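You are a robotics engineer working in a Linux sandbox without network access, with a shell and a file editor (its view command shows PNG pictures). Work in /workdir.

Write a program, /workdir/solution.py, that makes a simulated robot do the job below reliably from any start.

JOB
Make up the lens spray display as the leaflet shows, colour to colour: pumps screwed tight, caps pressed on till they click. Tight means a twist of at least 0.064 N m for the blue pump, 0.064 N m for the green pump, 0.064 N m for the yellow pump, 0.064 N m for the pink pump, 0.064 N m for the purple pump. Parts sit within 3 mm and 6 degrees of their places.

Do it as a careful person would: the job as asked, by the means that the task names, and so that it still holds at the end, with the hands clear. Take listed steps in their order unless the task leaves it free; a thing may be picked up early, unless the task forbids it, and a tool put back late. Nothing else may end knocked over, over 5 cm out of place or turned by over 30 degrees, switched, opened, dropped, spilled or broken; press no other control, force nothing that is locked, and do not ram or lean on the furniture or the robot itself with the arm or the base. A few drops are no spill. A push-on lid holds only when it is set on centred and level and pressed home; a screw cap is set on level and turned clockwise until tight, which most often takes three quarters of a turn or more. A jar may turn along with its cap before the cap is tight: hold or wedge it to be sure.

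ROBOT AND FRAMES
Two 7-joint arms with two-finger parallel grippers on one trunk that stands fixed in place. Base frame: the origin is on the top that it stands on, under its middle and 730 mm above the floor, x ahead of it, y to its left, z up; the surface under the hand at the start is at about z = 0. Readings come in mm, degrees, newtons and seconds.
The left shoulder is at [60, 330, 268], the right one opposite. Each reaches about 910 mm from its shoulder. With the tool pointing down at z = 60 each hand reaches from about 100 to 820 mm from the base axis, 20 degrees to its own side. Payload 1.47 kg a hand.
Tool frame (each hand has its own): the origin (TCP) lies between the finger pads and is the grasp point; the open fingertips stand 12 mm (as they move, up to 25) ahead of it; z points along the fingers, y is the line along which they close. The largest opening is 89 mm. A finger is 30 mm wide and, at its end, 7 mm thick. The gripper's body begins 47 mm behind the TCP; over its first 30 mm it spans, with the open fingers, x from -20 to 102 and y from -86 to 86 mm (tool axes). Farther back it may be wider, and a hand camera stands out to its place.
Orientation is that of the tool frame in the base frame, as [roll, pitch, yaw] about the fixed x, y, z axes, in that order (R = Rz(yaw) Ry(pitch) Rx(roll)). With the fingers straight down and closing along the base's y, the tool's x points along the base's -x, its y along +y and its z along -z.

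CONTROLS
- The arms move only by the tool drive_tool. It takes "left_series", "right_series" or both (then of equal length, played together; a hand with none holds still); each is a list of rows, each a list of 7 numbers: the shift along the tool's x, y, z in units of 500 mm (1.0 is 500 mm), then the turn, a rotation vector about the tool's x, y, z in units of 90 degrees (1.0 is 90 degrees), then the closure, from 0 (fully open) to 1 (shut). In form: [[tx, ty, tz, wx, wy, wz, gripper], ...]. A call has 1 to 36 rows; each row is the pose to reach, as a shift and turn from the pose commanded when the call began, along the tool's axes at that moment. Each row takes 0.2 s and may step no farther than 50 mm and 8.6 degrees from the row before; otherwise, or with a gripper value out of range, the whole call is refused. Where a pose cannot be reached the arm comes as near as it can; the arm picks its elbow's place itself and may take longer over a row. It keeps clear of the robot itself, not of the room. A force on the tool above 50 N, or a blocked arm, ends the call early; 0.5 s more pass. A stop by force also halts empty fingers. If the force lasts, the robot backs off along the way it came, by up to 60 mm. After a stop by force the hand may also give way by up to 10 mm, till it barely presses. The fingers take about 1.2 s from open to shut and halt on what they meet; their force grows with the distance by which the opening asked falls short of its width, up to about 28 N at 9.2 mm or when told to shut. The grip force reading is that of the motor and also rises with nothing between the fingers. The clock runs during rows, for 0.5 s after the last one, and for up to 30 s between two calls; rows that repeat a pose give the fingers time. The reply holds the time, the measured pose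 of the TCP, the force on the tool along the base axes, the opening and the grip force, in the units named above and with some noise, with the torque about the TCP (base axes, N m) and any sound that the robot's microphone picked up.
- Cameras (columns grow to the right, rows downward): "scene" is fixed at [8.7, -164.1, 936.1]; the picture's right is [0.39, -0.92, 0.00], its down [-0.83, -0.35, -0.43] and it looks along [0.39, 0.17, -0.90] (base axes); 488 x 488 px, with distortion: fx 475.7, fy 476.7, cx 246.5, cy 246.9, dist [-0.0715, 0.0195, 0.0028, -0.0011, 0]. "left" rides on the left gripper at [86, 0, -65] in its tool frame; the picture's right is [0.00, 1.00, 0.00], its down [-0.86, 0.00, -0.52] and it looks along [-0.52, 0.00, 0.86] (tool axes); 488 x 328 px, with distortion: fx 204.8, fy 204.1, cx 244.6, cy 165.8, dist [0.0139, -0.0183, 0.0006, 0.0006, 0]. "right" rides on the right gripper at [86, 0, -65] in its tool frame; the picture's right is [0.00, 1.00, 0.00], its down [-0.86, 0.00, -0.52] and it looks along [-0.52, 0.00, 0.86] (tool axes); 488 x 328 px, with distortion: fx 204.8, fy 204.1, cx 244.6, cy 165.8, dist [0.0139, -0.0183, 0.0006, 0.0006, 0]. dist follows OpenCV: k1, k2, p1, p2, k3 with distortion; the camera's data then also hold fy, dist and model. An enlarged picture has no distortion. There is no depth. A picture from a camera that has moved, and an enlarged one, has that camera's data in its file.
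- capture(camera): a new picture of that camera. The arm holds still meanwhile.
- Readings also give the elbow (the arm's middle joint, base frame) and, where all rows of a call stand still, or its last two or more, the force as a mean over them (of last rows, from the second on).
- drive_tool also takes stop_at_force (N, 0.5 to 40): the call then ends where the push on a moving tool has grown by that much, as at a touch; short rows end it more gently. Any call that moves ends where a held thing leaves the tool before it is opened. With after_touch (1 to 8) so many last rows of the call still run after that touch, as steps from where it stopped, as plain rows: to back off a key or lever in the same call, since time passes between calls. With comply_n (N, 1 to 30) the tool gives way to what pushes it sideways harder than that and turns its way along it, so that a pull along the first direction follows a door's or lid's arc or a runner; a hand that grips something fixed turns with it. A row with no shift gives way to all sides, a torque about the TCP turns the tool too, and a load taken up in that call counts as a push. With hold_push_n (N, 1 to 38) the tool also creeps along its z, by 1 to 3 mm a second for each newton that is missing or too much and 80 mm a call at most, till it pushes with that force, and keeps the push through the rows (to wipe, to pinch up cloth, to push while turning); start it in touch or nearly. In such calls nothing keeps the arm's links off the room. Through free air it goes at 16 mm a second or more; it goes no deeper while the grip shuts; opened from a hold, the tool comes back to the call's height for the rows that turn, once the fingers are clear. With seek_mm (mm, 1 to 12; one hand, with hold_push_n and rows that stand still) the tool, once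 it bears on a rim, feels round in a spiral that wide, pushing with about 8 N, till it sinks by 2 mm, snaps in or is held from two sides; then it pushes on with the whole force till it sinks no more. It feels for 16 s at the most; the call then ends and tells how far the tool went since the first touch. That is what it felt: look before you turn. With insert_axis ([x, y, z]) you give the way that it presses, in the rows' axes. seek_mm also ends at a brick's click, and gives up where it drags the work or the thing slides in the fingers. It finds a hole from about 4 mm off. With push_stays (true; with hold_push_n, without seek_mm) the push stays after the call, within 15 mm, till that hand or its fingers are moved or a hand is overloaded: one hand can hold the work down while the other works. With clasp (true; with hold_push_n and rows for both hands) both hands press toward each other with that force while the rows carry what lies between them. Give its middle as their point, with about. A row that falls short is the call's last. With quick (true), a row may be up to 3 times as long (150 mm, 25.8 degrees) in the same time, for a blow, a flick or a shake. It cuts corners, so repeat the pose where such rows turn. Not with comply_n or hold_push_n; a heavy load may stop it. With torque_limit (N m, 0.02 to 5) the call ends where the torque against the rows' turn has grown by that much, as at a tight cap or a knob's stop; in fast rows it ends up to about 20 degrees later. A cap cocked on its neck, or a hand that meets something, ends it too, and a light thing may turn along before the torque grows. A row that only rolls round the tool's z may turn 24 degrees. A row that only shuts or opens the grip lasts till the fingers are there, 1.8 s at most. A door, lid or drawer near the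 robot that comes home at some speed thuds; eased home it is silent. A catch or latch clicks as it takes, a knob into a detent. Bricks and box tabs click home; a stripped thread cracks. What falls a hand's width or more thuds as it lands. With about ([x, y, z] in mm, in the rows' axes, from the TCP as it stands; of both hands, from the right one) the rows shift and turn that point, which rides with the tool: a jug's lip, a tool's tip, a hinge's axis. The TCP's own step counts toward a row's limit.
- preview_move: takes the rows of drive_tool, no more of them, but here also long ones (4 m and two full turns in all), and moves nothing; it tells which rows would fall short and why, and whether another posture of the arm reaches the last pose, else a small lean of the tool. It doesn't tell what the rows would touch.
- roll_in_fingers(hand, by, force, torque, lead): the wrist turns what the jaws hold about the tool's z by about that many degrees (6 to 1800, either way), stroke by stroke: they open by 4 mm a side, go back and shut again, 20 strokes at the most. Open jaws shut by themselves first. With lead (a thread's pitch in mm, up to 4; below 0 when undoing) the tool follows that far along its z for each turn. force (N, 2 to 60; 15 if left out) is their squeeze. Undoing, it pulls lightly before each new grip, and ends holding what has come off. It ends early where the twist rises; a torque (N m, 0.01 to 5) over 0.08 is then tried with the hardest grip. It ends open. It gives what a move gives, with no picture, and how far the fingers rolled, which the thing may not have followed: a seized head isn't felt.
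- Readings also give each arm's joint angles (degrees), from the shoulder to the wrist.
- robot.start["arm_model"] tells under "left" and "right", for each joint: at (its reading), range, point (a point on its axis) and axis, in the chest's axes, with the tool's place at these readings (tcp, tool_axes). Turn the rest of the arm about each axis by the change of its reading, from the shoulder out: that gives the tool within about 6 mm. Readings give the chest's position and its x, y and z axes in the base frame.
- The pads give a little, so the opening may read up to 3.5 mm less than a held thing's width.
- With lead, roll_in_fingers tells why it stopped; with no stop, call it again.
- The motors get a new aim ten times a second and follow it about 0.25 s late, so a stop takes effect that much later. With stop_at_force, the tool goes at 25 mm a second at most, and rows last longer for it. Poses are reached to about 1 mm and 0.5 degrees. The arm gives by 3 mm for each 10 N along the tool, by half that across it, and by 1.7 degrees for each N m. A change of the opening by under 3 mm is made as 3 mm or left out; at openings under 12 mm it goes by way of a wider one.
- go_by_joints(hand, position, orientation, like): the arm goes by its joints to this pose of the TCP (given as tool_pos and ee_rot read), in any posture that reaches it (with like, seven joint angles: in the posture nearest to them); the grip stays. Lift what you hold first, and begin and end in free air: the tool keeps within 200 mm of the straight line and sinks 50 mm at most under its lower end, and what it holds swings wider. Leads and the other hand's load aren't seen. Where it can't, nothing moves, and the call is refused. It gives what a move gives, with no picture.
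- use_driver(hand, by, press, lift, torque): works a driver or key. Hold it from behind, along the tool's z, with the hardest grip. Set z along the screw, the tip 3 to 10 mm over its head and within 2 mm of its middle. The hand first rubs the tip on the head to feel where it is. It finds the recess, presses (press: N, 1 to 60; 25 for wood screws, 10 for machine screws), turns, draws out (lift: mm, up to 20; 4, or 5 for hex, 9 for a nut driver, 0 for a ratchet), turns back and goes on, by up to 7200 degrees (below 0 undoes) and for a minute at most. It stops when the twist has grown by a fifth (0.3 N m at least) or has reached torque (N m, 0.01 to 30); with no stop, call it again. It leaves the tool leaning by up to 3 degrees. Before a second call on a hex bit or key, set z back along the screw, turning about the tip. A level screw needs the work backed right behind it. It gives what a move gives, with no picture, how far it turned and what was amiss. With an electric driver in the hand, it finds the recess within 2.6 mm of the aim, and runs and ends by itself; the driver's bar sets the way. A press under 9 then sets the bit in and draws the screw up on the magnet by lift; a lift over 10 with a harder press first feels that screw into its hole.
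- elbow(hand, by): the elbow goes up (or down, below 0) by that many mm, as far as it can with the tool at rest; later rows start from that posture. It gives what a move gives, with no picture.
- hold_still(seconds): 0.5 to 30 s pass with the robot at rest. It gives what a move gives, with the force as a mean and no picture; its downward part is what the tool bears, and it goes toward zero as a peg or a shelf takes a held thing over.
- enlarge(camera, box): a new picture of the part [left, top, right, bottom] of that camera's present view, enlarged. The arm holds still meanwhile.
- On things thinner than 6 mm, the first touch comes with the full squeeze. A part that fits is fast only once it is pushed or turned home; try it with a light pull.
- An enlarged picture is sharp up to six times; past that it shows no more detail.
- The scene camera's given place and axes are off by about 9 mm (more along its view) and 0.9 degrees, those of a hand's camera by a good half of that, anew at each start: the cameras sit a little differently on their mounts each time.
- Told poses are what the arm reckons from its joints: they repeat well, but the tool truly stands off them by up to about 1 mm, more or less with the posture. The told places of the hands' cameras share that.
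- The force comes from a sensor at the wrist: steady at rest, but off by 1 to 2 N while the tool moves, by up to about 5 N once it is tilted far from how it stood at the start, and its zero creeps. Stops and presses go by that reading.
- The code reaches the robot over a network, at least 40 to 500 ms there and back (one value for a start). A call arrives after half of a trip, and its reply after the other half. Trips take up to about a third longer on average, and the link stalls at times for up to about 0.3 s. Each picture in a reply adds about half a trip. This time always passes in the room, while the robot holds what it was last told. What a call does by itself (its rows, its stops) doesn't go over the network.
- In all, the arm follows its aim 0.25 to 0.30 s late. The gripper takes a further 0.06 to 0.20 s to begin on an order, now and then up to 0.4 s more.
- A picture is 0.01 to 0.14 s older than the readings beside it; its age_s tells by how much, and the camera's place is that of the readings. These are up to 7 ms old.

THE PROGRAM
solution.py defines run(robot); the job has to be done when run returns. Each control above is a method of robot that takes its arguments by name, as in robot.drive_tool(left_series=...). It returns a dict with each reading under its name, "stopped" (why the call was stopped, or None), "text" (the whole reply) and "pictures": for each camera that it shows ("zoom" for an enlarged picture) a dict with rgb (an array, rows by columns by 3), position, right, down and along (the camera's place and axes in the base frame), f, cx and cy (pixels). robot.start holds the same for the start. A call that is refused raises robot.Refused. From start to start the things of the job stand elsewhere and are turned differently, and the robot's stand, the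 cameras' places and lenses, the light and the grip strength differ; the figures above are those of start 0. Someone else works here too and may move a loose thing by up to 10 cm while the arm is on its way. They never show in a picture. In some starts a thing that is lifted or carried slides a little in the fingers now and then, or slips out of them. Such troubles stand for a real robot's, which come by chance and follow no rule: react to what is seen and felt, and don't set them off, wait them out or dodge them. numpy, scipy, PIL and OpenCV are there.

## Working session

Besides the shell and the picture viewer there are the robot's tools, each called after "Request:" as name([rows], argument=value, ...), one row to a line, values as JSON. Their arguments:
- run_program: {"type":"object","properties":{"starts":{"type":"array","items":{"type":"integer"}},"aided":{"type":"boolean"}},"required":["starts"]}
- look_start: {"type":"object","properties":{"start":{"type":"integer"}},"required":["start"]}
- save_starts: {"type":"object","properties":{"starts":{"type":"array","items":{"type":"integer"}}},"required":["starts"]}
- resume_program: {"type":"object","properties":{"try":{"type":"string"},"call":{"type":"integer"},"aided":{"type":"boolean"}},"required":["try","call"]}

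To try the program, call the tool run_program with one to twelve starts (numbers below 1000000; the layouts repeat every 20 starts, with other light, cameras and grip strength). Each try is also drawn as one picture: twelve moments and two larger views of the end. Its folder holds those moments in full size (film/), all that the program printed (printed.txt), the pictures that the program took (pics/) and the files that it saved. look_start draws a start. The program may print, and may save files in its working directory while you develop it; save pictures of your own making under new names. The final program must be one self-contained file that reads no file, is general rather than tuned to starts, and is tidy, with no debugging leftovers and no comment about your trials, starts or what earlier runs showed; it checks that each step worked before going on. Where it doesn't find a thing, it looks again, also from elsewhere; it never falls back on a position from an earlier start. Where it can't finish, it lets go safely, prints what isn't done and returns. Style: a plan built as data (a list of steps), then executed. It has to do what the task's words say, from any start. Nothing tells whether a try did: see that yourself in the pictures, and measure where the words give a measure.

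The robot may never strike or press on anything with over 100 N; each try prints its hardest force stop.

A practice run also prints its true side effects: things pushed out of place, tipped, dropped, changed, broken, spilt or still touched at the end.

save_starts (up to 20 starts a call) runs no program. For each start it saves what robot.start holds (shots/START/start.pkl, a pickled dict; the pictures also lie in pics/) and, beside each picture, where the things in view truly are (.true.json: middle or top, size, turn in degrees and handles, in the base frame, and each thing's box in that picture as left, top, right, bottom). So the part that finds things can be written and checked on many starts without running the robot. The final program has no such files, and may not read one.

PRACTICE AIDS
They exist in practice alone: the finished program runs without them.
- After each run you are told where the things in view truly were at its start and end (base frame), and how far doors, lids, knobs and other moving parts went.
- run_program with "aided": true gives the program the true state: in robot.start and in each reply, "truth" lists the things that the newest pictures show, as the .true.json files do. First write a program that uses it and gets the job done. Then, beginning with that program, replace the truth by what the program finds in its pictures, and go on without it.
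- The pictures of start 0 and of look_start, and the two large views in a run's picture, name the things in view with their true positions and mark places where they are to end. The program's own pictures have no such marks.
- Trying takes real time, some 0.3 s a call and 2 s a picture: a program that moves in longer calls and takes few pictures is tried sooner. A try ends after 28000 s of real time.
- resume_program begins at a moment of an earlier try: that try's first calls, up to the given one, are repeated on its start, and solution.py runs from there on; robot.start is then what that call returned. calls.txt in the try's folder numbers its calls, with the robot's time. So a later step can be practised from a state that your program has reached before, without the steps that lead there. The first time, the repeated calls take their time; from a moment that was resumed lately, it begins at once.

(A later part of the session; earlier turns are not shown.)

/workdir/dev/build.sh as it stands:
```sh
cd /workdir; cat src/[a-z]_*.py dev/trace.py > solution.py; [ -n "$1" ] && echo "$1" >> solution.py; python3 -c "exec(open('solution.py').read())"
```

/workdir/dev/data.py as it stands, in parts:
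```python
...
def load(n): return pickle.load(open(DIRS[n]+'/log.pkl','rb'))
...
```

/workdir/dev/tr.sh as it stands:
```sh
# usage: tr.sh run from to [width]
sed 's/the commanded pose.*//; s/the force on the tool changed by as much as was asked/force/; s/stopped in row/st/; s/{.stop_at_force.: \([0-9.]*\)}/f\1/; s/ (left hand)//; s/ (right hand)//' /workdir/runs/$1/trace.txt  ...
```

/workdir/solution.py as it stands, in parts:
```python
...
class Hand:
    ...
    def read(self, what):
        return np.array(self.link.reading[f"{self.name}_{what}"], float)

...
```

```bash
cd /workdir; K=$(python3 -c "
import pickle;print(*pickle.load(open('dev/world.pkl','rb')))"); echo $K; export OMP_NUM_THREADS=1; (python3 dev/dry.py $(echo $K | cut -d' ' -f1-10) > /tmp/dA.txt 2>&1 & python3 dev/dry.py $(echo $K | cut -d' ' -f11-) > /tmp/dB.txt 2>&1; wait); cut -c1-330 /tmp/dA.txt /tmp/dB.txt
```

```text
20 21 22 23 24 25 26 27 28 29 30 32 33 34 35 36 37 38 39
20 cpu 13 sim 602 ok | yellow pump:l 10/80 g5.5/6.7; purple pump:l 15/90 g5.6/6.7
21 cpu 14 sim 636 ok | blue pump:l 21/70 g12.8/6.4; green pump:r 8/90 g9.1/6.8; !fit pump (yellow pump): the yellow pump is hard to get at; pink pump:r 15/90 g6.8/6.7; SLIDE [48.  0.]; SLIDE [-48.  -0.]
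22 cpu 13 sim 625 ok | yellow pump:r 11/80 g9.3/6.7; !fit pump (pink pump): the pink pump is hard to get at; purple pump:l 22/70 g10.4/6.1; SLIDE [  8. -60.]; pink pump:r 11/80 g10.9/6.7; SLIDE [-8. 60.]
23 cpu 16 sim 640 ok | green pump:l 19/70 g11.1/6.8; yellow pump:l 11/80 g10.3/6.7; !fit pump (pink pump): the pink pump is hard to get at; !fit pump (purple pump): the purple pump is hard to get at; ASIDE pink pump; pink pump:l 10/80 g10.0/6.7; ASIDE purple pump; purple pump:r 10/80 g10.0/6.7
24 cpu 15 sim 643 ok | purple bottle:l 40/40 g19.4/9.9; !fit pump (green pump): the green pump is hard to get at; yellow pump:l 12/80 g8.5/6.7; pink pump:l 21/70 g8.7/6.5; !fit pump (purple pump): the purple pump is hard to get at; SLIDE [-0. 80.]; green pump:l 20/70 g9.7/6.8; SLIDE [-54.  55.]; SLIDE [  54. -135.]
25 cpu 14 sim 622 ok | !fit pump (blue pump): the blue pump is hard to get at; green pump:l 1/90 g4.5/4.1; pink pump:l 11/80 g6.3/6.7; purple pump:r 21/70 g9.3/6.4; SLIDE [48.  0.]; blue pump:l 21/70 g10.4/6.4; SLIDE [-48.  -0.]
26 cpu 12 sim 654 ok | blue pump:l 20/70 g6.8/6.8; !fit pump (green pump): the green pump is hard to get at; yellow pump:l 13/80 g4.9/6.7; !fit pump (purple pump): the purple pump is hard to get at; SLIDE [-32.  -0.]; green pump:l 14/80 g5.3/6.1; ASIDE purple pump; purple pump:r 15/90 g8.5/6.7; SLIDE [32.  0.]
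27 cpu 12 sim 610 ok | blue pump:r 10/80 g8.7/6.7; yellow pump:r 8/90 g5.3/7.4
28 cpu 14 sim 622 ok | green pump:r 11/80 g6.9/6.7; !fit pump (yellow pump): the yellow pump is hard to get at; pink pump:l 1/90 g23.9/4.1; ASIDE yellow pump; yellow pump:r 8/90 g10.5/6.9
29 cpu 12 sim 611 ok | blue pump:l 11/80 g6.4/6.7; !fit pump (green pump): the green pump is hard to get at; pink pump:l 11/80 g11.1/6.7; SLIDE [-24. -20.]; green pump:l 10/80 g4.5/6.7; SLIDE [24. 20.]
30 cpu 12 sim 587 ok | green pump:r 21/70 g8.3/6.6; yellow pump:r 18/80 g6.4/4.7; pink pump:r 20/70 g9.7/6.8; purple pump:r 10/80 g9.9/6.7
32 cpu 14 sim 655 ok | blue pump:r 11/80 g7.9/6.7; !fit pump (green pump): the green pump is hard to get at; yellow pump:r 11/80 g7.9/6.7; !fit pump (pink pump): the pink pump is hard to get at; purple pump:r 20/70 g9.0/6.8; ASIDE green pump; SLIDE [ -24. -140.]; pink pump:r 10/80 g10.3/6.7; SLIDE [ 24. 140.]
33 cpu 13 sim 590 ok | blue pump:l 8/90 g4.7/6.8; pink pump:l 15/90 g7.9/6.7
34 cpu 12 sim 630 ok | blue pump:r 22/70 g9.8/6.1; green pump:l 21/70 g11.3/6.5; yellow pump:r 13/80 g8.3/6.7; !fit pump (pink pump): the pink pump is hard to get at; stroke purple pump 110.0; SLIDE [-40.   0.]; pink pump:r 20/70 g6.0/6.8; SLIDE [40. -0.]
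35 cpu 13 sim 589 ok | green pump:r 10/80 g8.2/6.7; pink pump:r 12/80 g6.4/6.7; purple pump:r 10/80 g7.2/6.7
36 cpu 16 sim 661 ok | blue pump:l 20/70 g11.5/6.8; !fit pump (green pump): the green pump is hard to get at; yellow pump:l 20/70 g9.9/6.8; !fit pump (pink pump): the pink pump is hard to get at; ASIDE green pump; green pump:l 20/70 g10.2/6.8; SLIDE [48. -0.]; pink pump:r 21/70 g11.1/6.8; SLIDE [-48.   0.]
37 cpu 14 sim 654 ok | !fit pump (blue pump): the blue pump is hard to get at; yellow pump:l 21/70 g8.9/6.5; pink pump:r 20/70 g10.0/6.8; !fit pump (purple pump): the purple pump is hard to get at; ASIDE blue pump; blue pump:l 0/90 g20.3/4.1; ASIDE purple pump; purple pump:l 0/90 g20.3/4.1
38 cpu 14 sim 661 ok | !fit pump (blue pump): the blue pump is hard to get at; green pump:l 21/70 g11.5/6.4; !fit pump (yellow pump): the yellow pump is hard to get at; purple pump:r 20/70 g9.9/6.8; ASIDE blue pump; blue pump:l 20/70 g10.2/6.8; SLIDE [-16.  40.]; yellow pump:l 12/80 g8.4/6.7; SLIDE [ 16. -40.]
39 cpu 14 sim 629 ok | green pump:r 8/90 g12.3/6.9; !fit pump (yellow pump): the yellow pump is hard to get at; pink pump:r 11/80 g10.3/6.7; purple pump:l 15/90 g4.3/4.1; ASIDE yellow pump; yellow pump:r 20/70 g10.2/6.8
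```

```bash
cd /workdir; cat src/[a-z]_*.py | awk 'length>120'; sh dev/build.sh; rm -rf /tmp/src_043; cp -r src /tmp/src_043; python3 -c "import ast;ast.parse(open('solution.py').read())"; (OMP_NUM_THREADS=1 nice python3 dev/dry.py -s -r 400 520 > /tmp/dry400.txt 2>&1 &) 
```

```text
(no output)
```

Request:
run_program(starts=[7009,7016,7015,7011,7010,7013,7007,7002,7005,7008,7017,7012])

```text
start 7009: the program ran to its end; ended at 933 s after 508 calls; force stops 0; side effects: none; picture: runs/043_start7009/film.png
truly, at the start (base frame, mm): counter block middle [337.0, 64.0, 14.0], turned -85.0 degrees; blue bottle middle [249.0, 211.0, 39.0], turned 134.0 degrees; green bottle middle [89.0, 241.0, 39.0], turned 87.0 degrees; yellow bottle middle [237.0, -37.0, 39.0], turned 15.0 degrees; pink bottle middle [174.0, 171.0, 39.0], turned 127.0 degrees; purple bottle middle [368.0, 243.0, 39.0], turned -120.0 degrees; header card middle [426.0, -215.0, 83.0], turned -3.0 degrees; blue pump middle [492.0, -148.0, 12.0], turned -26.0 degrees; blue cap middle [263.0, -199.0, 12.0], turned 173.0 degrees; green pump middle [495.0, 122.0, 12.0], turned 81.0 degrees; green cap middle [214.0, -158.0, 12.0], turned -55.0 degrees; yellow pump middle [423.0, -144.0, 12.0], turned -152.0 degrees; yellow cap middle [233.0, 60.0, 12.0], turned -104.0 degrees; pink pump middle [448.0, 242.0, 12.0], turned -88.0 degrees; pink cap middle [358.0, -112.0, 12.0], turned 15.0 degrees; purple pump middle [127.0, -29.0, 12.0], turned -21.0 degrees
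truly, at the end (base frame, mm): counter block middle [332.0, 64.0, 14.0], turned -85.0 degrees; blue bottle middle [312.0, 163.0, 47.0], turned 6.0 degrees; green bottle middle [316.0, 113.0, 47.0], turned 95.0 degrees; yellow bottle middle [320.0, 63.0, 47.0], turned -85.0 degrees; pink bottle middle [324.0, 13.0, 47.0], turned 94.0 degrees; purple bottle middle [328.0, -36.0, 47.0], turned 96.0 degrees; header card middle [359.0, 68.0, 88.0], turned -85.0 degrees; blue pump middle [312.0, 163.0, 67.0], turned 114.0 degrees; blue cap middle [312.0, 163.0, 102.0], turned -152.0 degrees; green pump middle [316.0, 113.0, 67.0], turned -175.0 degrees; green cap middle [316.0, 113.0, 102.0], turned 46.0 degrees; yellow pump middle [320.0, 63.0, 67.0], turned 155.0 degrees; yellow cap middle [320.0, 63.0, 102.0], turned -111.0 degrees; pink pump middle [324.0, 13.0, 67.0], turned -145.0 degrees; pink cap middle [324.0, 13.0, 102.0], turned -134.0 degrees; purple pump middle [328.0, -36.0, 67.0], turned -130.0 degrees
 310  583.2 slide [-24.  -19.9]
 455  842.4 slide [23.  18.9]
 504  917.4   top 0.94 0.24 None
The display is made up.
calls 508 t 932.5 cpu 81 seeks 4

start 7016: the program ran to its end; ended at 998 s after 509 calls; force stops 0; side effects: none; picture: runs/043_start7016/film.png
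truly, at the start (base frame, mm): counter block middle [331.0, 2.0, 14.0], turned -91.0 degrees; blue bottle middle [382.0, 208.0, 39.0], turned 159.0 degrees; green bottle middle [220.0, -44.0, 39.0], turned -46.0 degrees; yellow bottle middle [317.0, 201.0, 39.0], turned 35.0 degrees; pink bottle middle [140.0, -32.0, 39.0], turned -172.0 degrees; purple bottle middle [202.0, 314.0, 39.0], turned -50.0 degrees; header card middle [399.0, -230.0, 83.0], turned -9.0 degrees; blue pump middle [454.0, 219.0, 12.0], turned 71.0 degrees; blue cap middle [112.0, 39.0, 12.0], turned 106.0 degrees; green pump middle [221.0, -196.0, 12.0], turned -22.0 degrees; green cap middle [256.0, 60.0, 12.0], turned -86.0 degrees; yellow pump middle [207.0, 37.0, 12.0], turned 101.0 degrees; yellow cap middle [199.0, -107.0, 12.0], turned -154.0 degrees; pink pump middle [408.0, -36.0, 12.0], turned 83.0 degrees; pink cap middle [209.0, 264.0, 12.0], turned -34.0 degrees; purple pump middle [235.0, 200.0, 12.0], turned -14.0 degrees
truly, at the end (base frame, mm): counter block middle [331.0, 2.0, 14.0], turned -92.0 degrees; blue bottle middle [322.0, 102.0, 47.0], turned -2.0 degrees; green bottle middle [320.0, 52.0, 47.0], turned 179.0 degrees; yellow bottle middle [319.0, 3.0, 47.0], turned -91.0 degrees; pink bottle middle [318.0, -48.0, 47.0], turned 89.0 degrees; purple bottle middle [316.0, -98.0, 47.0], turned -1.0 degrees; header card middle [358.0, 1.0, 88.0], turned -92.0 degrees; blue pump middle [322.0, 102.0, 67.0], turned 89.0 degrees; blue cap middle [322.0, 102.0, 102.0], turned -141.0 degrees; green pump middle [320.0, 52.0, 67.0], turned 164.0 degrees; green cap middle [320.0, 52.0, 102.0], turned -110.0 degrees; yellow pump middle [319.0, 3.0, 67.0], turned 149.0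 degrees; yellow cap middle [319.0, 3.0, 102.0], turned -46.0 degrees; pink pump middle [318.0, -48.0, 67.0], turned 150.0 degrees; pink cap middle [318.0, -48.0, 102.0], turned -168.0 degrees; purple pump middle [316.0, -98.0, 67.0], turned 133.0 degrees
 178  339.6 !! fit pump (yellow pump) : the yellow pump is not where it was
 242  465.1 laid aside green pump
 329  638.6 slide [48.   0.1]
 467  918.2 slide [-48.4   2.2]
 505  986.3   top 0.94 0.09 None
The display is made up.
calls 509 t 998.1 cpu 95 seeks 1

start 7015: the program ran to its end; ended at 972 s after 485 calls; force stops 0; side effects: none; picture: runs/043_start7015/film.png
truly, at the start (base frame, mm): counter block middle [384.0, -121.0, 14.0], turned -88.0 degrees; blue bottle middle [311.0, 146.0, 39.0], turned -130.0 degrees; green bottle middle [267.0, 244.0, 39.0], turned 72.0 degrees; yellow bottle middle [125.0, 190.0, 39.0], turned -13.0 degrees; pink bottle middle [278.0, 32.0, 39.0], turned 154.0 degrees; purple bottle middle [145.0, 63.0, 39.0], turned 10.0 degrees; header card middle [437.0, -303.0, 83.0], turned 0.0 degrees; blue pump middle [303.0, 100.0, 12.0], turned 0.0 degrees; blue cap middle [127.0, -24.0, 12.0], turned 31.0 degrees; green pump middle [262.0, -99.0, 12.0], turned -98.0 degrees; green cap middle [309.0, -20.0, 12.0], turned -157.0 degrees; yellow pump middle [536.0, -126.0, 49.0], turned 57.0 degrees; yellow cap middle [249.0, -175.0, 12.0], turned 153.0 degrees; pink pump middle [213.0, 164.0, 12.0], turned 145.0 degrees; pink cap middle [460.0, -244.0, 12.0], turned 24.0 degrees; purple pump middle [458.0, 35.0, 12.0], turned 91.0 degrees
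truly, at the end (base frame, mm): counter block middle [383.0, -128.0, 14.0], turned -89.0 degrees; blue bottle middle [371.0, -28.0, 47.0], turned 91.0 degrees; green bottle middle [371.0, -78.0, 47.0], turned -89.0 degrees; yellow bottle middle [372.0, -128.0, 47.0], turned -179.0 degrees; pink bottle middle [372.0, -178.0, 47.0], turned 91.0 degrees; purple bottle middle [372.0, -229.0, 47.0], turned 2.0 degrees; header card middle [409.0, -127.0, 88.0], turned 91.0 degrees; blue pump middle [371.0, -28.0, 67.0], turned 10.0 degrees; blue cap middle [371.0, -28.0, 102.0], turned -52.0 degrees; green pump middle [371.0, -78.0, 67.0], turned -179.0 degrees; green cap middle [371.0, -78.0, 102.0], turned 60.0 degrees; yellow pump middle [372.0, -128.0, 67.0], turned -24.0 degrees; yellow cap middle [372.0, -128.0, 102.0], turned -75.0 degrees; pink pump middle [372.0, -178.0, 67.0], turned 167.0 degrees; pink cap middle [372.0, -178.0, 102.0], turned -61.0 degrees; purple pump middle [372.0, -229.0, 67.0], turned 150.0 degrees
 463  925.8   top 0.91 1.15 None
 472  942.6   top 0.86 3.31 None
 481  959.2   top 0.93 0.66 None
The display is made up.
calls 485 t 972.2 cpu 91 seeks 1

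start 7011: the program ran to its end; ended at 1190 s after 562 calls; force stops 0; side effects: none; picture: runs/043_start7011/film.png
truly, at the start (base frame, mm): counter block middle [300.0, 57.0, 14.0], turned -91.0 degrees; blue bottle middle [256.0, 294.0, 39.0], turned -61.0 degrees; green bottle middle [170.0, -27.0, 39.0], turned 71.0 degrees; yellow bottle middle [394.0, 297.0, 39.0], turned 97.0 degrees; pink bottle middle [46.0, 238.0, 39.0], turned -43.0 degrees; purple bottle middle [88.0, 160.0, 39.0], turned -178.0 degrees; header card middle [336.0, -217.0, 83.0], turned 0.0 degrees; blue pump middle [337.0, -128.0, 12.0], turned -84.0 degrees; blue cap middle [227.0, 241.0, 12.0], turned 121.0 degrees; green cap middle [211.0, -111.0, 12.0], turned 176.0 degrees; yellow pump middle [152.0, 103.0, 12.0], turned 17.0 degrees; yellow cap middle [307.0, 268.0, 12.0], turned 26.0 degrees; pink pump middle [141.0, 235.0, 12.0], turned -171.0 degrees; pink cap middle [224.0, -4.0, 12.0], turned 1.0 degrees; purple pump middle [411.0, 176.0, 12.0], turned -19.0 degrees; purple cap middle [144.0, 164.0, 12.0], turned 165.0 degrees
truly, at the end (base frame, mm): counter block middle [297.0, 56.0, 14.0], turned -92.0 degrees; blue bottle middle [289.0, 157.0, 47.0], turned -91.0 degrees; green bottle middle [287.0, 107.0, 47.0], turned -91.0 degrees; yellow bottle middle [286.0, 57.0, 47.0], turned 89.0 degrees; pink bottle middle [284.0, 7.0, 47.0], turned -91.0 degrees; purple bottle middle [282.0, -43.0, 47.0], turned -2.0 degrees; header card middle [325.0, 56.0, 88.0], turned 88.0 degrees; blue pump middle [289.0, 157.0, 67.0], turned -136.0 degrees; blue cap middle [289.0, 157.0, 102.0], turned 17.0 degrees; green pump middle [287.0, 107.0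, 67.0], turned 133.0 degrees; green cap middle [287.0, 107.0, 102.0], turned -149.0 degrees; yellow pump middle [286.0, 57.0, 67.0], turned 165.0 degrees; yellow cap middle [286.0, 57.0, 102.0], turned -4.0 degrees; pink pump middle [284.0, 7.0, 67.0], turned -152.0 degrees; pink cap middle [284.0, 7.0, 102.0], turned 98.0 degrees; purple pump middle [282.0, -43.0, 67.0], turned -178.0 degrees
  95  202.4 !! seat bottle (pink bottle) : the hand did not get down to the pink bottle
  96  204.4 search ['pink bottle']
 252  521.3 laid aside blue pump
 313  652.5 laid aside pink pump
 319  657.0 !! fit pump (pink pump) : the pink pump is not where it was
 320  661.8 slide [-24.1 -19.9]
The display is made up.
calls 562 t 1190.3 cpu 101 seeks 1

start 7010: the program ran to its end; ended at 929 s after 481 calls; force stops 0; side effects: none; picture: runs/043_start7010/film.png
truly, at the start (base frame, mm): counter block middle [360.0, -65.0, 14.0], turned -89.0 degrees; blue bottle middle [321.0, 156.0, 39.0], turned 178.0 degrees; green bottle middle [267.0, 115.0, 39.0], turned -92.0 degrees; yellow bottle middle [395.0, 150.0, 39.0], turned 6.0 degrees; pink bottle middle [276.0, 24.0, 39.0], turned -165.0 degrees; purple bottle middle [90.0, 91.0, 39.0], turned -98.0 degrees; header card middle [379.0, -350.0, 83.0], turned 1.0 degrees; blue pump middle [446.0, -123.0, 12.0], turned 85.0 degrees; blue cap middle [232.0, -231.0, 12.0], turned 72.0 degrees; green pump middle [386.0, -258.0, 12.0], turned -178.0 degrees; green cap middle [287.0, -68.0, 12.0], turned 99.0 degrees; yellow pump middle [445.0, 19.0, 12.0], turned 71.0 degrees; yellow cap middle [108.0, -75.0, 12.0], turned -155.0 degrees; pink pump middle [450.0, 119.0, 12.0], turned 95.0 degrees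; pink cap middle [160.0, 9.0, 12.0], turned 127.0 degrees; purple pump middle [523.0, -311.0, 12.0], turned 89.0 degrees
truly, at the end (base frame, mm): counter block middle [360.0, -72.0, 14.0], turned -90.0 degrees; blue bottle middle [348.0, 28.0, 47.0], turned 91.0 degrees; green bottle middle [348.0, -22.0, 47.0], turned -179.0 degrees; yellow bottle middle [348.0, -73.0, 47.0], turned -179.0 degrees; pink bottle middle [348.0, -122.0, 47.0], turned 91.0 degrees; purple bottle middle [348.0, -173.0, 47.0], turned 90.0 degrees; header card middle [387.0, -72.0, 88.0], turned 90.0 degrees; blue pump middle [348.0, 28.0, 67.0], turned -118.0 degrees; blue cap middle [348.0, 28.0, 102.0], turned -63.0 degrees; green pump middle [348.0, -22.0, 67.0], turned -177.0 degrees; green cap middle [348.0, -22.0, 102.0], turned 101.0 degrees; yellow pump middle [348.0, -73.0, 67.0], turned -179.0 degrees; yellow cap middle [348.0, -73.0, 102.0], turned 10.0 degrees; pink pump middle [348.0, -122.0, 67.0], turned -175.0 degrees; pink cap middle [348.0, -122.0, 102.0], turned 148.0 degrees; purple pump middle [348.0, -173.0, 67.0], turned 165.0 degrees
 418  799.7 !! press cap (purple cap) : the fingers did not shut on the purple cap as they should
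 419  801.1 search ['purple cap']
 429  821.7   watch purple cap 0.02 6 [0. 0. 0. 0. 0. 0.] LOST 
 433  829.2   watch purple cap 0.52 9 [-16.4  88.8   0.   -0.    0.   10.8]  
 477  917.1   top 0.94 0.10 None
The display is made up.
calls 481 t 928.7 cpu 98 seeks 2

start 7013: the program ran to its end; ended at 859 s after 454 calls; force stops 0; side effects: none; picture: runs/043_start7013/film.png
truly, at the start (base frame, mm): counter block middle [402.0, 15.0, 14.0], turned -93.0 degrees; blue bottle middle [324.0, 267.0, 39.0], turned 134.0 degrees; green bottle middle [502.0, 201.0, 39.0], turned -10.0 degrees; yellow bottle middle [166.0, 160.0, 39.0], turned 122.0 degrees; pink bottle middle [267.0, 261.0, 39.0], turned 161.0 degrees; purple bottle middle [498.0, 300.0, 39.0], turned -147.0 degrees; header card middle [396.0, -205.0, 83.0], turned -18.0 degrees; blue pump middle [316.0, -51.0, 12.0], turned -104.0 degrees; blue cap middle [294.0, 55.0, 12.0], turned 161.0 degrees; green pump middle [425.0, 217.0, 12.0], turned 109.0 degrees; green cap middle [240.0, -221.0, 12.0], turned 130.0 degrees; yellow pump middle [189.0, 52.0, 12.0], turned -40.0 degrees; yellow cap middle [262.0, 5.0, 12.0], turned 71.0 degrees; pink pump middle [339.0, 207.0, 12.0], turned -51.0 degrees; pink cap middle [233.0, -115.0, 12.0], turned 152.0 degrees; purple pump middle [143.0, -83.0, 12.0], turned 15.0 degrees
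truly, at the end (base frame, mm): counter block middle [394.0, 15.0, 14.0], turned -95.0 degrees; blue bottle middle [390.0, 116.0, 47.0], turned -3.0 degrees; green bottle middle [386.0, 66.0, 47.0], turned 176.0 degrees; yellow bottle middle [382.0, 16.0, 47.0], turned -93.0 degrees; pink bottle middle [378.0, -34.0, 47.0], turned 87.0 degrees; purple bottle middle [375.0, -84.0, 47.0], turned 86.0 degrees; header card middle [422.0, 14.0, 88.0], turned -95.0 degrees; blue pump middle [390.0, 116.0, 67.0], turned 72.0 degrees; blue cap middle [390.0, 116.0, 102.0], turned -88.0 degrees; green pump middle [386.0, 66.0, 67.0], turned -139.0 degrees; green cap middle [386.0, 66.0, 102.0], turned -53.0 degrees; yellow pump middle [382.0, 16.0, 67.0], turned -139.0 degrees; yellow cap middle [382.0, 16.0, 102.0], turned -84.0 degrees; pink pump middle [378.0, -34.0, 67.0], turned 177.0 degrees; pink cap middle [378.0, -34.0, 102.0], turned 27.0 degrees; purple pump middle [375.0, -84.0, 67.0], turned 146.0 degrees
 450  847.0   top 0.94 0.06 None
The display is made up.
calls 454 t 859.0 cpu 95 seeks 1

start 7007: the program ran to its end; ended at 998 s after 479 calls; force stops 0; side effects: none; picture: runs/043_start7007/film.png
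truly, at the start (base frame, mm): counter block middle [348.0, -13.0, 14.0], turned -99.0 degrees; blue bottle middle [327.0, 263.0, 39.0], turned 31.0 degrees; green bottle middle [247.0, 228.0, 39.0], turned 174.0 degrees; yellow bottle middle [254.0, 113.0, 39.0], turned 8.0 degrees; pink bottle middle [525.0, 270.0, 39.0], turned 47.0 degrees; purple bottle middle [444.0, 312.0, 39.0], turned -160.0 degrees; header card middle [355.0, -193.0, 83.0], turned 2.0 degrees; blue pump middle [352.0, -284.0, 12.0], turned -172.0 degrees; blue cap middle [510.0, -158.0, 12.0], turned 151.0 degrees; green pump middle [454.0, 49.0, 12.0], turned -117.0 degrees; green cap middle [171.0, -116.0, 12.0], turned -96.0 degrees; yellow pump middle [227.0, -63.0, 12.0], turned 17.0 degrees; yellow cap middle [133.0, 136.0, 12.0], turned -140.0 degrees; pink pump middle [568.0, -168.0, 12.0], turned -93.0 degrees; pink cap middle [186.0, 123.0, 12.0], turned 52.0 degrees; purple pump middle [401.0, 194.0, 12.0], turned 164.0 degrees
truly, at the end (base frame, mm): counter block middle [346.0, -11.0, 14.0], turned -100.0 degrees; blue bottle middle [352.0, 90.0, 47.0], turned -100.0 degrees; green bottle middle [343.0, 41.0, 47.0], turned 81.0 degrees; yellow bottle middle [335.0, -9.0, 47.0], turned -10.0 degrees; pink bottle middle [326.0, -58.0, 47.0], turned 80.0 degrees; purple bottle middle [317.0, -107.0, 47.0], turned -100.0 degrees; header card middle [373.0, -15.0, 88.0], turned 80.0 degrees; blue pump middle [352.0, 90.0, 67.0], turned 171.0 degrees; blue cap middle [352.0, 90.0, 102.0], turned 150.0 degrees; green pump middle [343.0, 41.0, 67.0], turned -159.0 degrees; green cap middle [343.0, 41.0, 102.0], turned 65.0 degrees; yellow pump middle [335.0, -9.0, 67.0],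 turned 156.0 degrees; yellow cap middle [335.0, -9.0, 102.0], turned -27.0 degrees; pink pump middle [326.0, -58.0, 67.0], turned -145.0 degrees; pink cap middle [326.0, -58.0, 102.0], turned 26.0 degrees; purple pump middle [317.0, -107.0, 67.0], turned 140.0 degrees
 466  968.5   top 0.93 0.83 None
 475  985.5   top 0.93 0.20 None
The display is made up.
calls 479 t 998.3 cpu 80 seeks 3

start 7002: the program ran to its end; ended at 1052 s after 509 calls; force stops 0; side effects: none; picture: runs/043_start7002/film.png
truly, at the start (base frame, mm): counter block middle [330.0, -30.0, 14.0], turned -90.0 degrees; blue bottle middle [401.0, 178.0, 39.0], turned 44.0 degrees; green bottle middle [108.0, 142.0, 39.0], turned -178.0 degrees; yellow bottle middle [348.0, 221.0, 39.0], turned -76.0 degrees; pink bottle middle [445.0, 262.0, 39.0], turned 110.0 degrees; purple bottle middle [246.0, 195.0, 39.0], turned -147.0 degrees; header card middle [330.0, -253.0, 83.0], turned 0.0 degrees; blue pump middle [156.0, 211.0, 12.0], turned -24.0 degrees; blue cap middle [436.0, -311.0, 12.0], turned 51.0 degrees; green cap middle [281.0, -195.0, 12.0], turned 25.0 degrees; yellow pump middle [234.0, -15.0, 12.0], turned 3.0 degrees; yellow cap middle [243.0, 59.0, 12.0], turned -6.0 degrees; pink pump middle [410.0, 94.0, 12.0], turned -69.0 degrees; pink cap middle [154.0, -59.0, 12.0], turned 90.0 degrees; purple pump middle [106.0, -30.0, 12.0], turned -89.0 degrees; purple cap middle [164.0, 289.0, 12.0], turned 177.0 degrees
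truly, at the end (base frame, mm): counter block middle [327.0, -28.0, 14.0], turned -91.0 degrees; blue bottle middle [317.0, 72.0, 47.0], turned -90.0 degrees; green bottle middle [316.0, 22.0, 47.0], turned 0.0 degrees; yellow bottle middle [316.0, -28.0, 47.0], turned 179.0 degrees; pink bottle middle [315.0, -78.0, 47.0], turned 0.0 degrees; purple bottle middle [314.0, -128.0, 47.0], turned -1.0 degrees; header card middle [354.0, -28.0, 88.0], turned 89.0 degrees; blue pump middle [317.0, 72.0, 67.0], turned 45.0 degrees; blue cap middle [317.0, 72.0, 102.0], turned 105.0 degrees; green pump middle [316.0, 22.0, 67.0], turned -45.0 degrees; green cap middle [316.0, 22.0, 102.0], turned -64.0 degrees; yellow pump middle [316.0, -28.0, 67.0], turned -167.0 degrees; yellow cap middle [316.0, -28.0, 102.0], turned 93.0 degrees; pink pump middle [315.0, -78.0, 67.0], turned -162.0 degrees; pink cap middle [315.0, -78.0, 102.0], turned -33.0 degrees; purple pump middle [314.0, -128.0, 67.0], turned -108.0 degrees
 265  535.0 !! fit pump (purple pump) : the fingers did not shut on the purple pump as they should
 266  536.7 search ['purple pump']
 275  550.6   watch purple pump 0.51 6 [ -3.7  69.9 -67.9  30.3  14.3   3.9]  
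 275  550.6 slide [ 24. -40.]
 288  576.7   watch pink pump 0.45 1 [ 0.  -0.9 10.8  0.6 -0.   0. ]  
 463  957.7 slide [-26.  38.]
The display is made up.
calls 509 t 1052.2 cpu 100 seeks 2

start 7005: the program ran to its end; ended at 981 s after 490 calls; force stops 0; side effects: none; picture: runs/043_start7005/film.png
truly, at the start (base frame, mm): counter block middle [380.0, 20.0, 14.0], turned -90.0 degrees; blue bottle middle [399.0, 271.0, 39.0], turned 64.0 degrees; green bottle middle [323.0, 291.0, 39.0], turned 85.0 degrees; yellow bottle middle [296.0, 82.0, 39.0], turned -170.0 degrees; pink bottle middle [260.0, 280.0, 39.0], turned -81.0 degrees; purple bottle middle [480.0, 207.0, 39.0], turned -59.0 degrees; header card middle [343.0, -235.0, 83.0], turned -31.0 degrees; blue pump middle [468.0, 12.0, 12.0], turned -88.0 degrees; blue cap middle [189.0, 48.0, 12.0], turned 18.0 degrees; green pump middle [258.0, -11.0, 12.0], turned -36.0 degrees; green cap middle [189.0, -86.0, 12.0], turned -73.0 degrees; yellow pump middle [492.0, 280.0, 12.0], turned -158.0 degrees; yellow cap middle [165.0, 100.0, 12.0], turned 13.0 degrees; pink pump middle [371.0, 212.0, 12.0], turned -20.0 degrees; pink cap middle [448.0, 131.0, 12.0], turned 65.0 degrees; purple pump middle [269.0, 158.0, 12.0], turned 138.0 degrees
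truly, at the end (base frame, mm): counter block middle [380.0, 20.0, 14.0], turned -90.0 degrees; blue bottle middle [368.0, 120.0, 47.0], turned -89.0 degrees; green bottle middle [368.0, 70.0, 47.0], turned 1.0 degrees; yellow bottle middle [368.0, 20.0, 47.0], turned -178.0 degrees; pink bottle middle [368.0, -30.0, 47.0], turned -179.0 degrees; purple bottle middle [368.0, -80.0, 47.0], turned -90.0 degrees; header card middle [407.0, 21.0, 88.0], turned -90.0 degrees; blue pump middle [368.0, 120.0, 67.0], turned 91.0 degrees; blue cap middle [368.0, 120.0, 102.0], turned -120.0 degrees; green pump middle [368.0, 70.0, 67.0], turned 63.0 degrees; green cap middle [368.0, 70.0, 102.0], turned 92.0 degrees; yellow pump middle [368.0, 20.0, 67.0], turned -40.0 degrees; yellow cap middle [368.0, 20.0, 102.0], turned -24.0 degrees; pink pump middle [368.0, -30.0, 67.0], turned 169.0 degrees; pink cap middle [368.0, -30.0, 102.0], turned 176.0 degrees; purple pump middle [368.0, -80.0, 67.0], turned 41.0 degrees
 215  427.3 !! fit pump (pink pump) : the fingers did not shut on the pink pump as they should
 216  428.8 search ['pink pump']
 225  437.5   watch pink pump 0.73 6 [ -0.   44.9  25.1 -21.5   0.    0. ]  
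 269  528.7 slide [48.  -0.1]
 448  898.0 slide [-48.6  -2.3]
 486  968.4   top 0.92 0.13 None
The display is made up.
calls 490 t 981.3 cpu 99 seeks 0

start 7008: the program ran to its end; ended at 934 s after 472 calls; force stops 0; side effects: none; picture: runs/043_start7008/film.png
truly, at the start (base frame, mm): counter block middle [336.0, -18.0, 14.0], turned 80.0 degrees; blue bottle middle [277.0, 159.0, 39.0], turned -56.0 degrees; green bottle middle [216.0, 45.0, 39.0], turned -68.0 degrees; yellow bottle middle [425.0, 292.0, 39.0], turned 169.0 degrees; pink bottle middle [179.0, 168.0, 39.0], turned 11.0 degrees; purple bottle middle [395.0, 192.0, 39.0], turned 155.0 degrees; header card middle [345.0, -217.0, 83.0], turned -2.0 degrees; blue pump middle [479.0, 26.0, 49.0], turned -74.0 degrees; blue cap middle [442.0, 74.0, 12.0], turned -125.0 degrees; green pump middle [222.0, -33.0, 12.0], turned -58.0 degrees; green cap middle [91.0, 186.0, 12.0], turned -6.0 degrees; yellow pump middle [441.0, -82.0, 12.0], turned -34.0 degrees; yellow cap middle [479.0, -161.0, 12.0], turned -22.0 degrees; pink pump middle [325.0, 276.0, 12.0], turned 155.0 degrees; pink cap middle [111.0, 27.0, 12.0], turned -170.0 degrees; purple pump middle [496.0, 232.0, 12.0], turned 136.0 degrees
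truly, at the end (base frame, mm): counter block middle [336.0, -18.0, 14.0], turned 80.0 degrees; blue bottle middle [330.0, -118.0, 47.0], turned 81.0 degrees; green bottle middle [340.0, -69.0, 47.0], turned -9.0 degrees; yellow bottle middle [348.0, -19.0, 47.0], turned -100.0 degrees; pink bottle middle [357.0, 30.0, 47.0], turned 80.0 degrees; purple bottle middle [366.0, 79.0, 47.0], turned 171.0 degrees; header card middle [310.0, -14.0, 88.0], turned 80.0 degrees; blue pump middle [330.0, -118.0, 67.0], turned -58.0 degrees; blue cap middle [330.0, -118.0, 102.0], turned 77.0 degrees; green pump middle [340.0, -69.0, 67.0], turned 139.0 degrees; green cap middle [340.0, -69.0, 102.0], turned -100.0 degrees; yellow pump middle [348.0, -19.0, 67.0], turned 172.0 degrees; yellow cap middle [348.0, -19.0, 102.0], turned 71.0 degrees; pink pump middle [357.0, 30.0, 67.0], turned 67.0 degrees; pink cap middle [357.0, 30.0, 102.0], turned 33.0 degrees; purple pump middle [366.0, 79.0, 67.0], turned 126.0 degrees
 312  608.2 laid aside yellow pump
 468  924.1   top 0.92 0.22 None
The display is made up.
calls 472 t 933.7 cpu 93 seeks 1

start 7017: the program ran to its end; ended at 885 s after 465 calls; force stops 0; side effects: none; picture: runs/043_start7017/film.png
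truly, at the start (base frame, mm): counter block middle [376.0, -64.0, 14.0], turned -90.0 degrees; blue bottle middle [203.0, 74.0, 39.0], turned -10.0 degrees; green bottle middle [261.0, 21.0, 39.0], turned 171.0 degrees; yellow bottle middle [376.0, 146.0, 39.0], turned -55.0 degrees; pink bottle middle [276.0, -129.0, 39.0], turned 72.0 degrees; purple bottle middle [167.0, 220.0, 39.0], turned -170.0 degrees; header card middle [380.0, -303.0, 83.0], turned 0.0 degrees; blue pump middle [544.0, -250.0, 12.0], turned 97.0 degrees; blue cap middle [230.0, -42.0, 12.0], turned 38.0 degrees; green pump middle [199.0, -331.0, 12.0], turned -20.0 degrees; green cap middle [308.0, 80.0, 12.0], turned -10.0 degrees; yellow pump middle [443.0, 220.0, 12.0], turned 23.0 degrees; yellow cap middle [184.0, -249.0, 12.0], turned -125.0 degrees; pink pump middle [498.0, 122.0, 12.0], turned 102.0 degrees; pink cap middle [294.0, -40.0, 12.0], turned 104.0 degrees; purple pump middle [310.0, -245.0, 12.0], turned -171.0 degrees
truly, at the end (base frame, mm): counter block middle [375.0, -65.0, 14.0], turned -90.0 degrees; blue bottle middle [363.0, 36.0, 47.0], turned 180.0 degrees; green bottle middle [364.0, -15.0, 47.0], turned 90.0 degrees; yellow bottle middle [363.0, -65.0, 47.0], turned 91.0 degrees; pink bottle middle [363.0, -115.0, 47.0], turned 1.0 degrees; purple bottle middle [364.0, -165.0, 47.0], turned 90.0 degrees; header card middle [402.0, -64.0, 88.0], turned 90.0 degrees; blue pump middle [363.0, 36.0, 67.0], turned 105.0 degrees; blue cap middle [363.0, 36.0, 102.0], turned -120.0 degrees; green pump middle [364.0, -15.0, 67.0], turned -61.0 degrees; green cap middle [364.0, -15.0, 102.0], turned -166.0 degrees; yellow pump middle [363.0, -65.0, 67.0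], turned 30.0 degrees; yellow cap middle [363.0, -65.0, 102.0], turned 140.0 degrees; pink pump middle [363.0, -115.0, 67.0], turned 31.0 degrees; pink cap middle [363.0, -115.0, 102.0], turned -95.0 degrees; purple pump middle [364.0, -165.0, 67.0], turned 149.0 degrees
 461  873.0   top 0.94 0.12 None
The display is made up.
calls 465 t 884.7 cpu 86 seeks 3

start 7012: the program ran to its end; ended at 1045 s after 550 calls; force stops 0; side effects: none; picture: runs/043_start7012/film.png
truly, at the start (base frame, mm): counter block middle [413.0, -85.0, 14.0], turned -89.0 degrees; blue bottle middle [384.0, 135.0, 39.0], turned 97.0 degrees; green bottle middle [302.0, 109.0, 39.0], turned 82.0 degrees; yellow bottle middle [476.0, 235.0, 39.0], turned -10.0 degrees; pink bottle middle [323.0, 34.0, 39.0], turned -87.0 degrees; purple bottle middle [193.0, 215.0, 39.0], turned -27.0 degrees; header card middle [272.0, -308.0, 83.0], turned -3.0 degrees; blue pump middle [511.0, -280.0, 12.0], turned 162.0 degrees; blue cap middle [159.0, -140.0, 12.0], turned 162.0 degrees; green pump middle [555.0, 77.0, 12.0], turned -123.0 degrees; green cap middle [478.0, 154.0, 12.0], turned -14.0 degrees; yellow pump middle [294.0, -152.0, 12.0], turned -125.0 degrees; yellow cap middle [223.0, 64.0, 12.0], turned 129.0 degrees; pink cap middle [238.0, -56.0, 12.0], turned -131.0 degrees; purple pump middle [176.0, 38.0, 12.0], turned 114.0 degrees; purple cap middle [232.0, 163.0, 12.0], turned 92.0 degrees
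truly, at the end (base frame, mm): counter block middle [413.0, -85.0, 14.0], turned -89.0 degrees; blue bottle middle [400.0, 15.0, 47.0], turned 2.0 degrees; green bottle middle [401.0, -35.0, 47.0], turned 92.0 degrees; yellow bottle middle [401.0, -85.0, 47.0], turned -179.0 degrees; pink bottle middle [401.0, -135.0, 47.0], turned -179.0 degrees; purple bottle middle [402.0, -185.0, 47.0], turned -179.0 degrees; header card middle [440.0, -85.0, 88.0], turned -89.0 degrees; blue pump middle [400.0, 15.0, 67.0], turned 152.0 degrees; blue cap middle [400.0, 15.0, 102.0], turned 65.0 degrees; green pump middle [401.0, -35.0, 67.0], turned 137.0 degrees; green cap middle [401.0, -35.0, 102.0], turned -164.0 degrees; yellow pump middle [401.0, -85.0, 67.0], turned 151.0 degrees; yellow cap middle [401.0, -85.0, 102.0], turned 43.0 degrees; pink pump middle [401.0, -135.0, 67.0], turned 166.0 degrees; pink cap middle [401.0, -135.0, 102.0], turned 53.0 degrees; purple pump middle [402.0, -185.0, 67.0], turned 170.0 degrees
 274  524.0 laid aside green pump
 287  531.3 !! fit pump (green pump) : the green pump is not where it was
 288  534.2 slide [   0.4 -160. ]
 307  569.6 !! fit pump (pink pump) : the pink pump is not where it was
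 476  904.5 slide [ -0.9 160.2]
 495  943.6 !! slot card (card) : stopped in row 4 (right hand): the held thing left the tool; the commanded p
The display is made up.
calls 550 t 1044.6 cpu 102 seeks 0
```

```bash
cd /workdir; sh dev/tr.sh 043_start7011 84 135 220; echo; sh dev/tr.sh 043_start7012 480 550 200; grep -c . /tmp/dry400.txt; grep UNDONE /tmp/dry400.txt | cut -c1-300
```

```text
  84  179.8   refind block 0.72 2 [ 0.3 -0.2  0.   0.   0.   0.2]  
  84  179.8   sight [-0.4 -0.1  1.1  0.   0.1  0. ]
  85  183.2     l drive f3 [288.5  56.4  91.7] w 28.00 F [-0.5  0.3 -0.4] M [-0.06, -0.05, 0.0] ["st 7: force; 
  86  186.5     l drive f7 [288.4  56.   73.8] w 28.00 F [-0.3  0.5  0.5] M [-0.02, -0.01, 0.01] ["st 12: force; 
  90  189.9   refind block 0.78 2 [-0.4  0.1  0.  -0.   0.  -0. ]  
  90  189.9   sight [-0.5 -0.   1.  -0.1  0.2  0. ]
  90  189.9   offset yellow bottle 0.80 0.35 None None
  90  189.9 STEP seat bottle (pink bottle) 1
  90  189.9 TAKE pink bottle left lean 30 30 at [ 44.2 238.2   0. ]
  94  197.7   refind pink bottle 0.88 2 [ 3.4 -0.8  0.   0.  -0.  -0. ]  
  94  197.7   watch purple bottle 0.84 2 [ 3.3  1.5 -0.  -0.  -0.  -0.3]  
  95  202.4     l drive f5 [ 35.6 227.7 109.3] w 37.20 F [-0.1  0.2 -0.3] M [-0.01, -0.02, -0.02] ["left hand out of reach, approached as far as the arm can: row 4 (row 4: the arm would meet the robot's body; short by 14
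  95  202.4 !! seat bottle (pink bottle) : the hand did not get down to the pink bottle
  95  202.4 recover
  96  204.4 search ['pink bottle']
 106  220.0 STEP seat bottle (purple bottle) 1
 106  220.0 TAKE purple bottle left lean 20 20 at [ 88.7 160.6  -0. ]
 110  226.1   refind purple bottle 0.80 2 [-0.5 -0.8 -0.  -0.  -0.   0.8]  
 111  232.3     l drive f5 [ 88.  155.   69.9] w 51.20 F [-0.3  0.6 -0.3] M [-0.08, -0.04, -0.01] []
 112  234.2   gripped 28.00 [-0.4 -0.  -0.7 -0.  -0.  -0. ]
 116  242.1   refind block 0.73 1 [-2.1  0.1  0.  -0.   0.   0. ]  
 116  242.1   sight [ 0.6 -0.1  0.6 -0.2  0.   0. ]
 117  246.8     l drive f4 [286.1 -37.  107.5] w 28.00 F [ 0.1  0.2 -0.3] M [-0.03, 0.02, -0.01] []
 119  246.8   refind block 0.81 2 [ 0.8 -0.1  0.  -0.  -0.  -0.2]  
 119  246.8   sight [ 0.2 -0.1  0.9 -0.1  0.1  0. ]
 120  251.5     l drive f3 [286.2 -37.6  81.4] w 28.00 F [0.1 0.8 0.6] M [-0.05, 0.02, -0.01] ["st 13: force; 
 124  254.6   refind block 0.71 2 [-0.9 -0.1 -0.  -0.  -0.   0.1]  
 124  254.6   sight [ 0.1 -0.1  0.1 -0.1 -0.1 -0. ]
 124  254.6   offset purple bottle 0.62 -0.67 None None
 124  254.6 STEP seat bottle (pink bottle) 2
 124  254.6 TAKE pink bottle left lean 40 40 at [ 46.5 238.4   0. ]
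 129  264.0   refind pink bottle 0.68 2 [-0.8  0.2  0.  -0.   0.   0.3]  
 130  270.1     l drive f5 [ 31.7 222.5  69.3] w 40.00 F [-0.3  0.4 -0.7] M [0.01, -0.07, -0.05] []
 131  271.9   gripped 28.00 [ 0.2 -0.   0.6 -0.   0.   0. ]

 480  911.9   refind holder 0.88 2 [-0.1 -0.2  0.   0.  -0.  -0.1]  
 481  917.2     r drive f5 [ 505.7 -239.6   54.8] w 68.50 F [-0.2 -0.6  0.3] M [0.1, -0.01, -0.01] []
 482  919.2   gripped 44.00 [-0.2  0.   0.6  0.   0.   0. ]
 484  927.3     r drive f7 [505.5 -79.5  59.4] w 44.00 F [ 0.  -0.8 -3.9] M [0.13, 0.01, -0.01] []
 488  931.0   refind holder 0.80 1 [ 0.  -1.3 -0.  -0.   0.  -0.1]  
 488  931.0 STEP slot card (card) 1
 488  931.0 TAKE card right lean 0 0 at [ 272.1 -310.1    3. ]
 492  935.7   refind card 0.80 2 [-0.   0.4  0.  -0.   0.   0.1]  
 493  940.9     r drive f5 [ 316.4 -312.3  147. ] w 27.20 F [-0.3 -0.5  0.3] M [0.08, -0.02, -0.01] []
 494  942.2   gripped 2.90 [-0.6  0.   0.5  0.   0.   0. ]
 495  943.6     r drive {} [ 316.  -312.1  246.7] w 0.00 F [-0.2 -0.9  0. ] M [0.14, 0.01, -0.02] ['st 4: the held thing left the tool; 
 495  943.6 !! slot card (card) : st 4: the held thing left the tool; 
 495  943.6 recover
 496  944.9 search ['card']
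 506  955.8   watch card 0.08 6 [0. 0. 0. 0. 0. 0.] LOST 
 510  964.0   watch card 0.08 9 [0. 0. 0. 0. 0. 0.] LOST 
 514  972.0   watch card 0.03 9 [0. 0. 0. 0. 0. 0.] LOST 
 519  981.9 STEP slot card (card) 2
 519  981.9 TAKE card right lean 0 0 at [ 272.2 -310.3    3. ]
 523  990.0   refind card 0.78 2 [ 2.1 -0.1  0.  -0.   0.   0.2]  
 524  995.2     r drive f5 [ 315.5 -311.7  147.7] w 26.40 F [-0.3 -0.3  0.5] M [0.06, -0.04, -0.01] []
 525  996.7   gripped 2.90 [ 0.4  0.  -0.2  0.   0.   0. ]
 531 1002.0   sight [-1.1 -0.3 -0.3  0.2 -0.1  0.1]
 532 1006.7     r drive f4 [ 431.  -130.6  197.8] w 2.90 F [-0.4 -0.3  0.1] M [0.04, -0.04, -0.01] []
 533 1010.7     r drive f10 [ 431.2 -130.8  172.7] w 2.90 F [-0.9  0.   1.3] M [0.06, 0.0, -0.01] ["st 17: force; 
 533 1010.7   squared [0.  0.  0.3 0.  0.  0. ] None
 536 1012.2   corner [ 1.9 -0.2  0.   0.   0.   0. ] 
 536 1012.2   refind block 0.50 2 [-0.7 -0.3 -0.   0.   0.   0.1]  
 536 1012.2   sight [-0.   0.   0.5  0.   0.1 -0. ]
 537 1016.6     r drive f2.5 [ 439.6 -133.6  170.4] w 2.90 F [-0.5 -0.3  0.1] M [0.03, -0.06, -0.01] []
 538 1019.5     r drive f3.5 [ 440.5 -127.9  152.5] w 2.90 F [-0.1 -0.4  0.7] M [0.12, -0.03, -0.02] ["st 11: force; 
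 542 1026.5   left 6.10
 542 1026.5 STEP right card 1
 546 1032.3   refind block 0.52 2 [ 1.2 -0.6 -0.   0.   0.  -0.2]  
 546 1032.3   sight [ 0.   0.6 -0.3  0.7  0.1  0.1]
 546 1032.3   top 0.93 0.10 None
 546 1032.3 STEP inspect 1
 550 1037.6   refind block 0.75 2 [-1.   1.2 -0.   0.   0.   0.2]  
 550 1037.6   sight [-0.1  0.4 -0.3  0.3  0.1  0.1]
 550 1037.6   offset card 0.90 -1.50 None None
 550 1037.6   offset blue cap 0.59 -1.08 None None
 550 1037.6   offset green cap 0.63 -0.61 None None
 550 1037.6   offset yellow cap 0.60 -0.42 None None
 550 1037.6   offset pink cap 0.62 -0.42 None None
 550 1037.6   offset purple cap 0.65 -0.42 None None
 550 1037.6 STEP withdraw 1
120
s474 cpu 17 sim 492 UNDONE ['seat bottle (blue bottle): no hand can get at the blue bottle', 'fit pump (blue pump): its bottle is not in its pocket', 'press cap (blue cap): its pump is not screwed on'] | !seat bottle (blue bottle): the blue bottle is hard to get at; !seat bottle (blue bottle): no ha
```

```bash
cd /workdir; cat dev/tr.sh; cat > /tmp/t20.py <<'E'
import pickle,glob,numpy as np
for f in sorted(glob.glob('/workdir/runs/03[3489]_*/log.pkl')+glob.glob('/workdir/runs/04*/log.pkl')):
    L=pickle.load(open(f,'rb'))
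    for i,(a,k,r) in enumerate(L):
        if isinstance(r,dict) and 'left the tool' in str(r.get('stopped')):
            h='left' if '(left hand)' in r['stopped'] or k.get('hand')=='left' else 'right'
            j=next(j for j in range(i-1,0,-1) if isinstance(L[j][2],dict) and h+'_tool_pos' in L[j][2])
            p=L[j][2]
            g=next(j for j in range(i-1,0,-1) if isinstance(L[j][2],dict) and L[j][2].get(h+'_gripper_force',9)<3)
            print(f.split('/')[-2],i,a,'w before',p[h+'_gripper_width'],'from',p[h+'_tool_pos'],'to',r[h+'_tool_pos'],'calls since open',i-g,r['stopped'][:30])
E
python3 /tmp/t20.py
```

```text
# usage: tr.sh run from to [width]
sed 's/the commanded pose.*//; s/the force on the tool changed by as much as was asked/force/; s/stopped in row/st/; s/{.stop_at_force.: \([0-9.]*\)}/f\1/; s/ (left hand)//; s/ (right hand)//' /workdir/runs/$1/trace.txt | awk -v a=$2 -v b=$3 '$1>=a && $1<=b' | cut -c1-${4:-170}
033_start72 519 drive_tool w before 2.7 from [316.3, -312.5, 147.2] to [316.0, -311.8, 246.8] calls since open 2 stopped in row 4 (right hand):
039_start106 471 drive_tool w before 2.9 from [271.3, -246.0, 146.9] to [270.9, -245.3, 247.6] calls since open 2 stopped in row 4 (right hand):
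039_start121 461 drive_tool w before 2.8 from [318.1, -200.7, 147.1] to [318.3, -200.7, 247.6] calls since open 2 stopped in row 4 (right hand):
040_start132 494 drive_tool w before 3.0 from [316.4, -312.8, 147.8] to [316.7, -312.4, 248.4] calls since open 2 stopped in row 4 (right hand):
041_start1005 447 drive_tool w before 2.7 from [377.4, -260.0, 147.3] to [377.4, -259.9, 247.6] calls since open 2 stopped in row 4 (right hand):
042_start50011 98 go_by_joints w before 28.1 from [95.5, 35.9, 522.6] to [184.3, -6.6, 372.9] calls since open 5 stopped (left hand): the held 
043_start7012 494 drive_tool w before 2.9 from [316.4, -312.4, 146.9] to [316.0, -312.1, 246.7] calls since open 2 stopped in row 4 (right hand):
```

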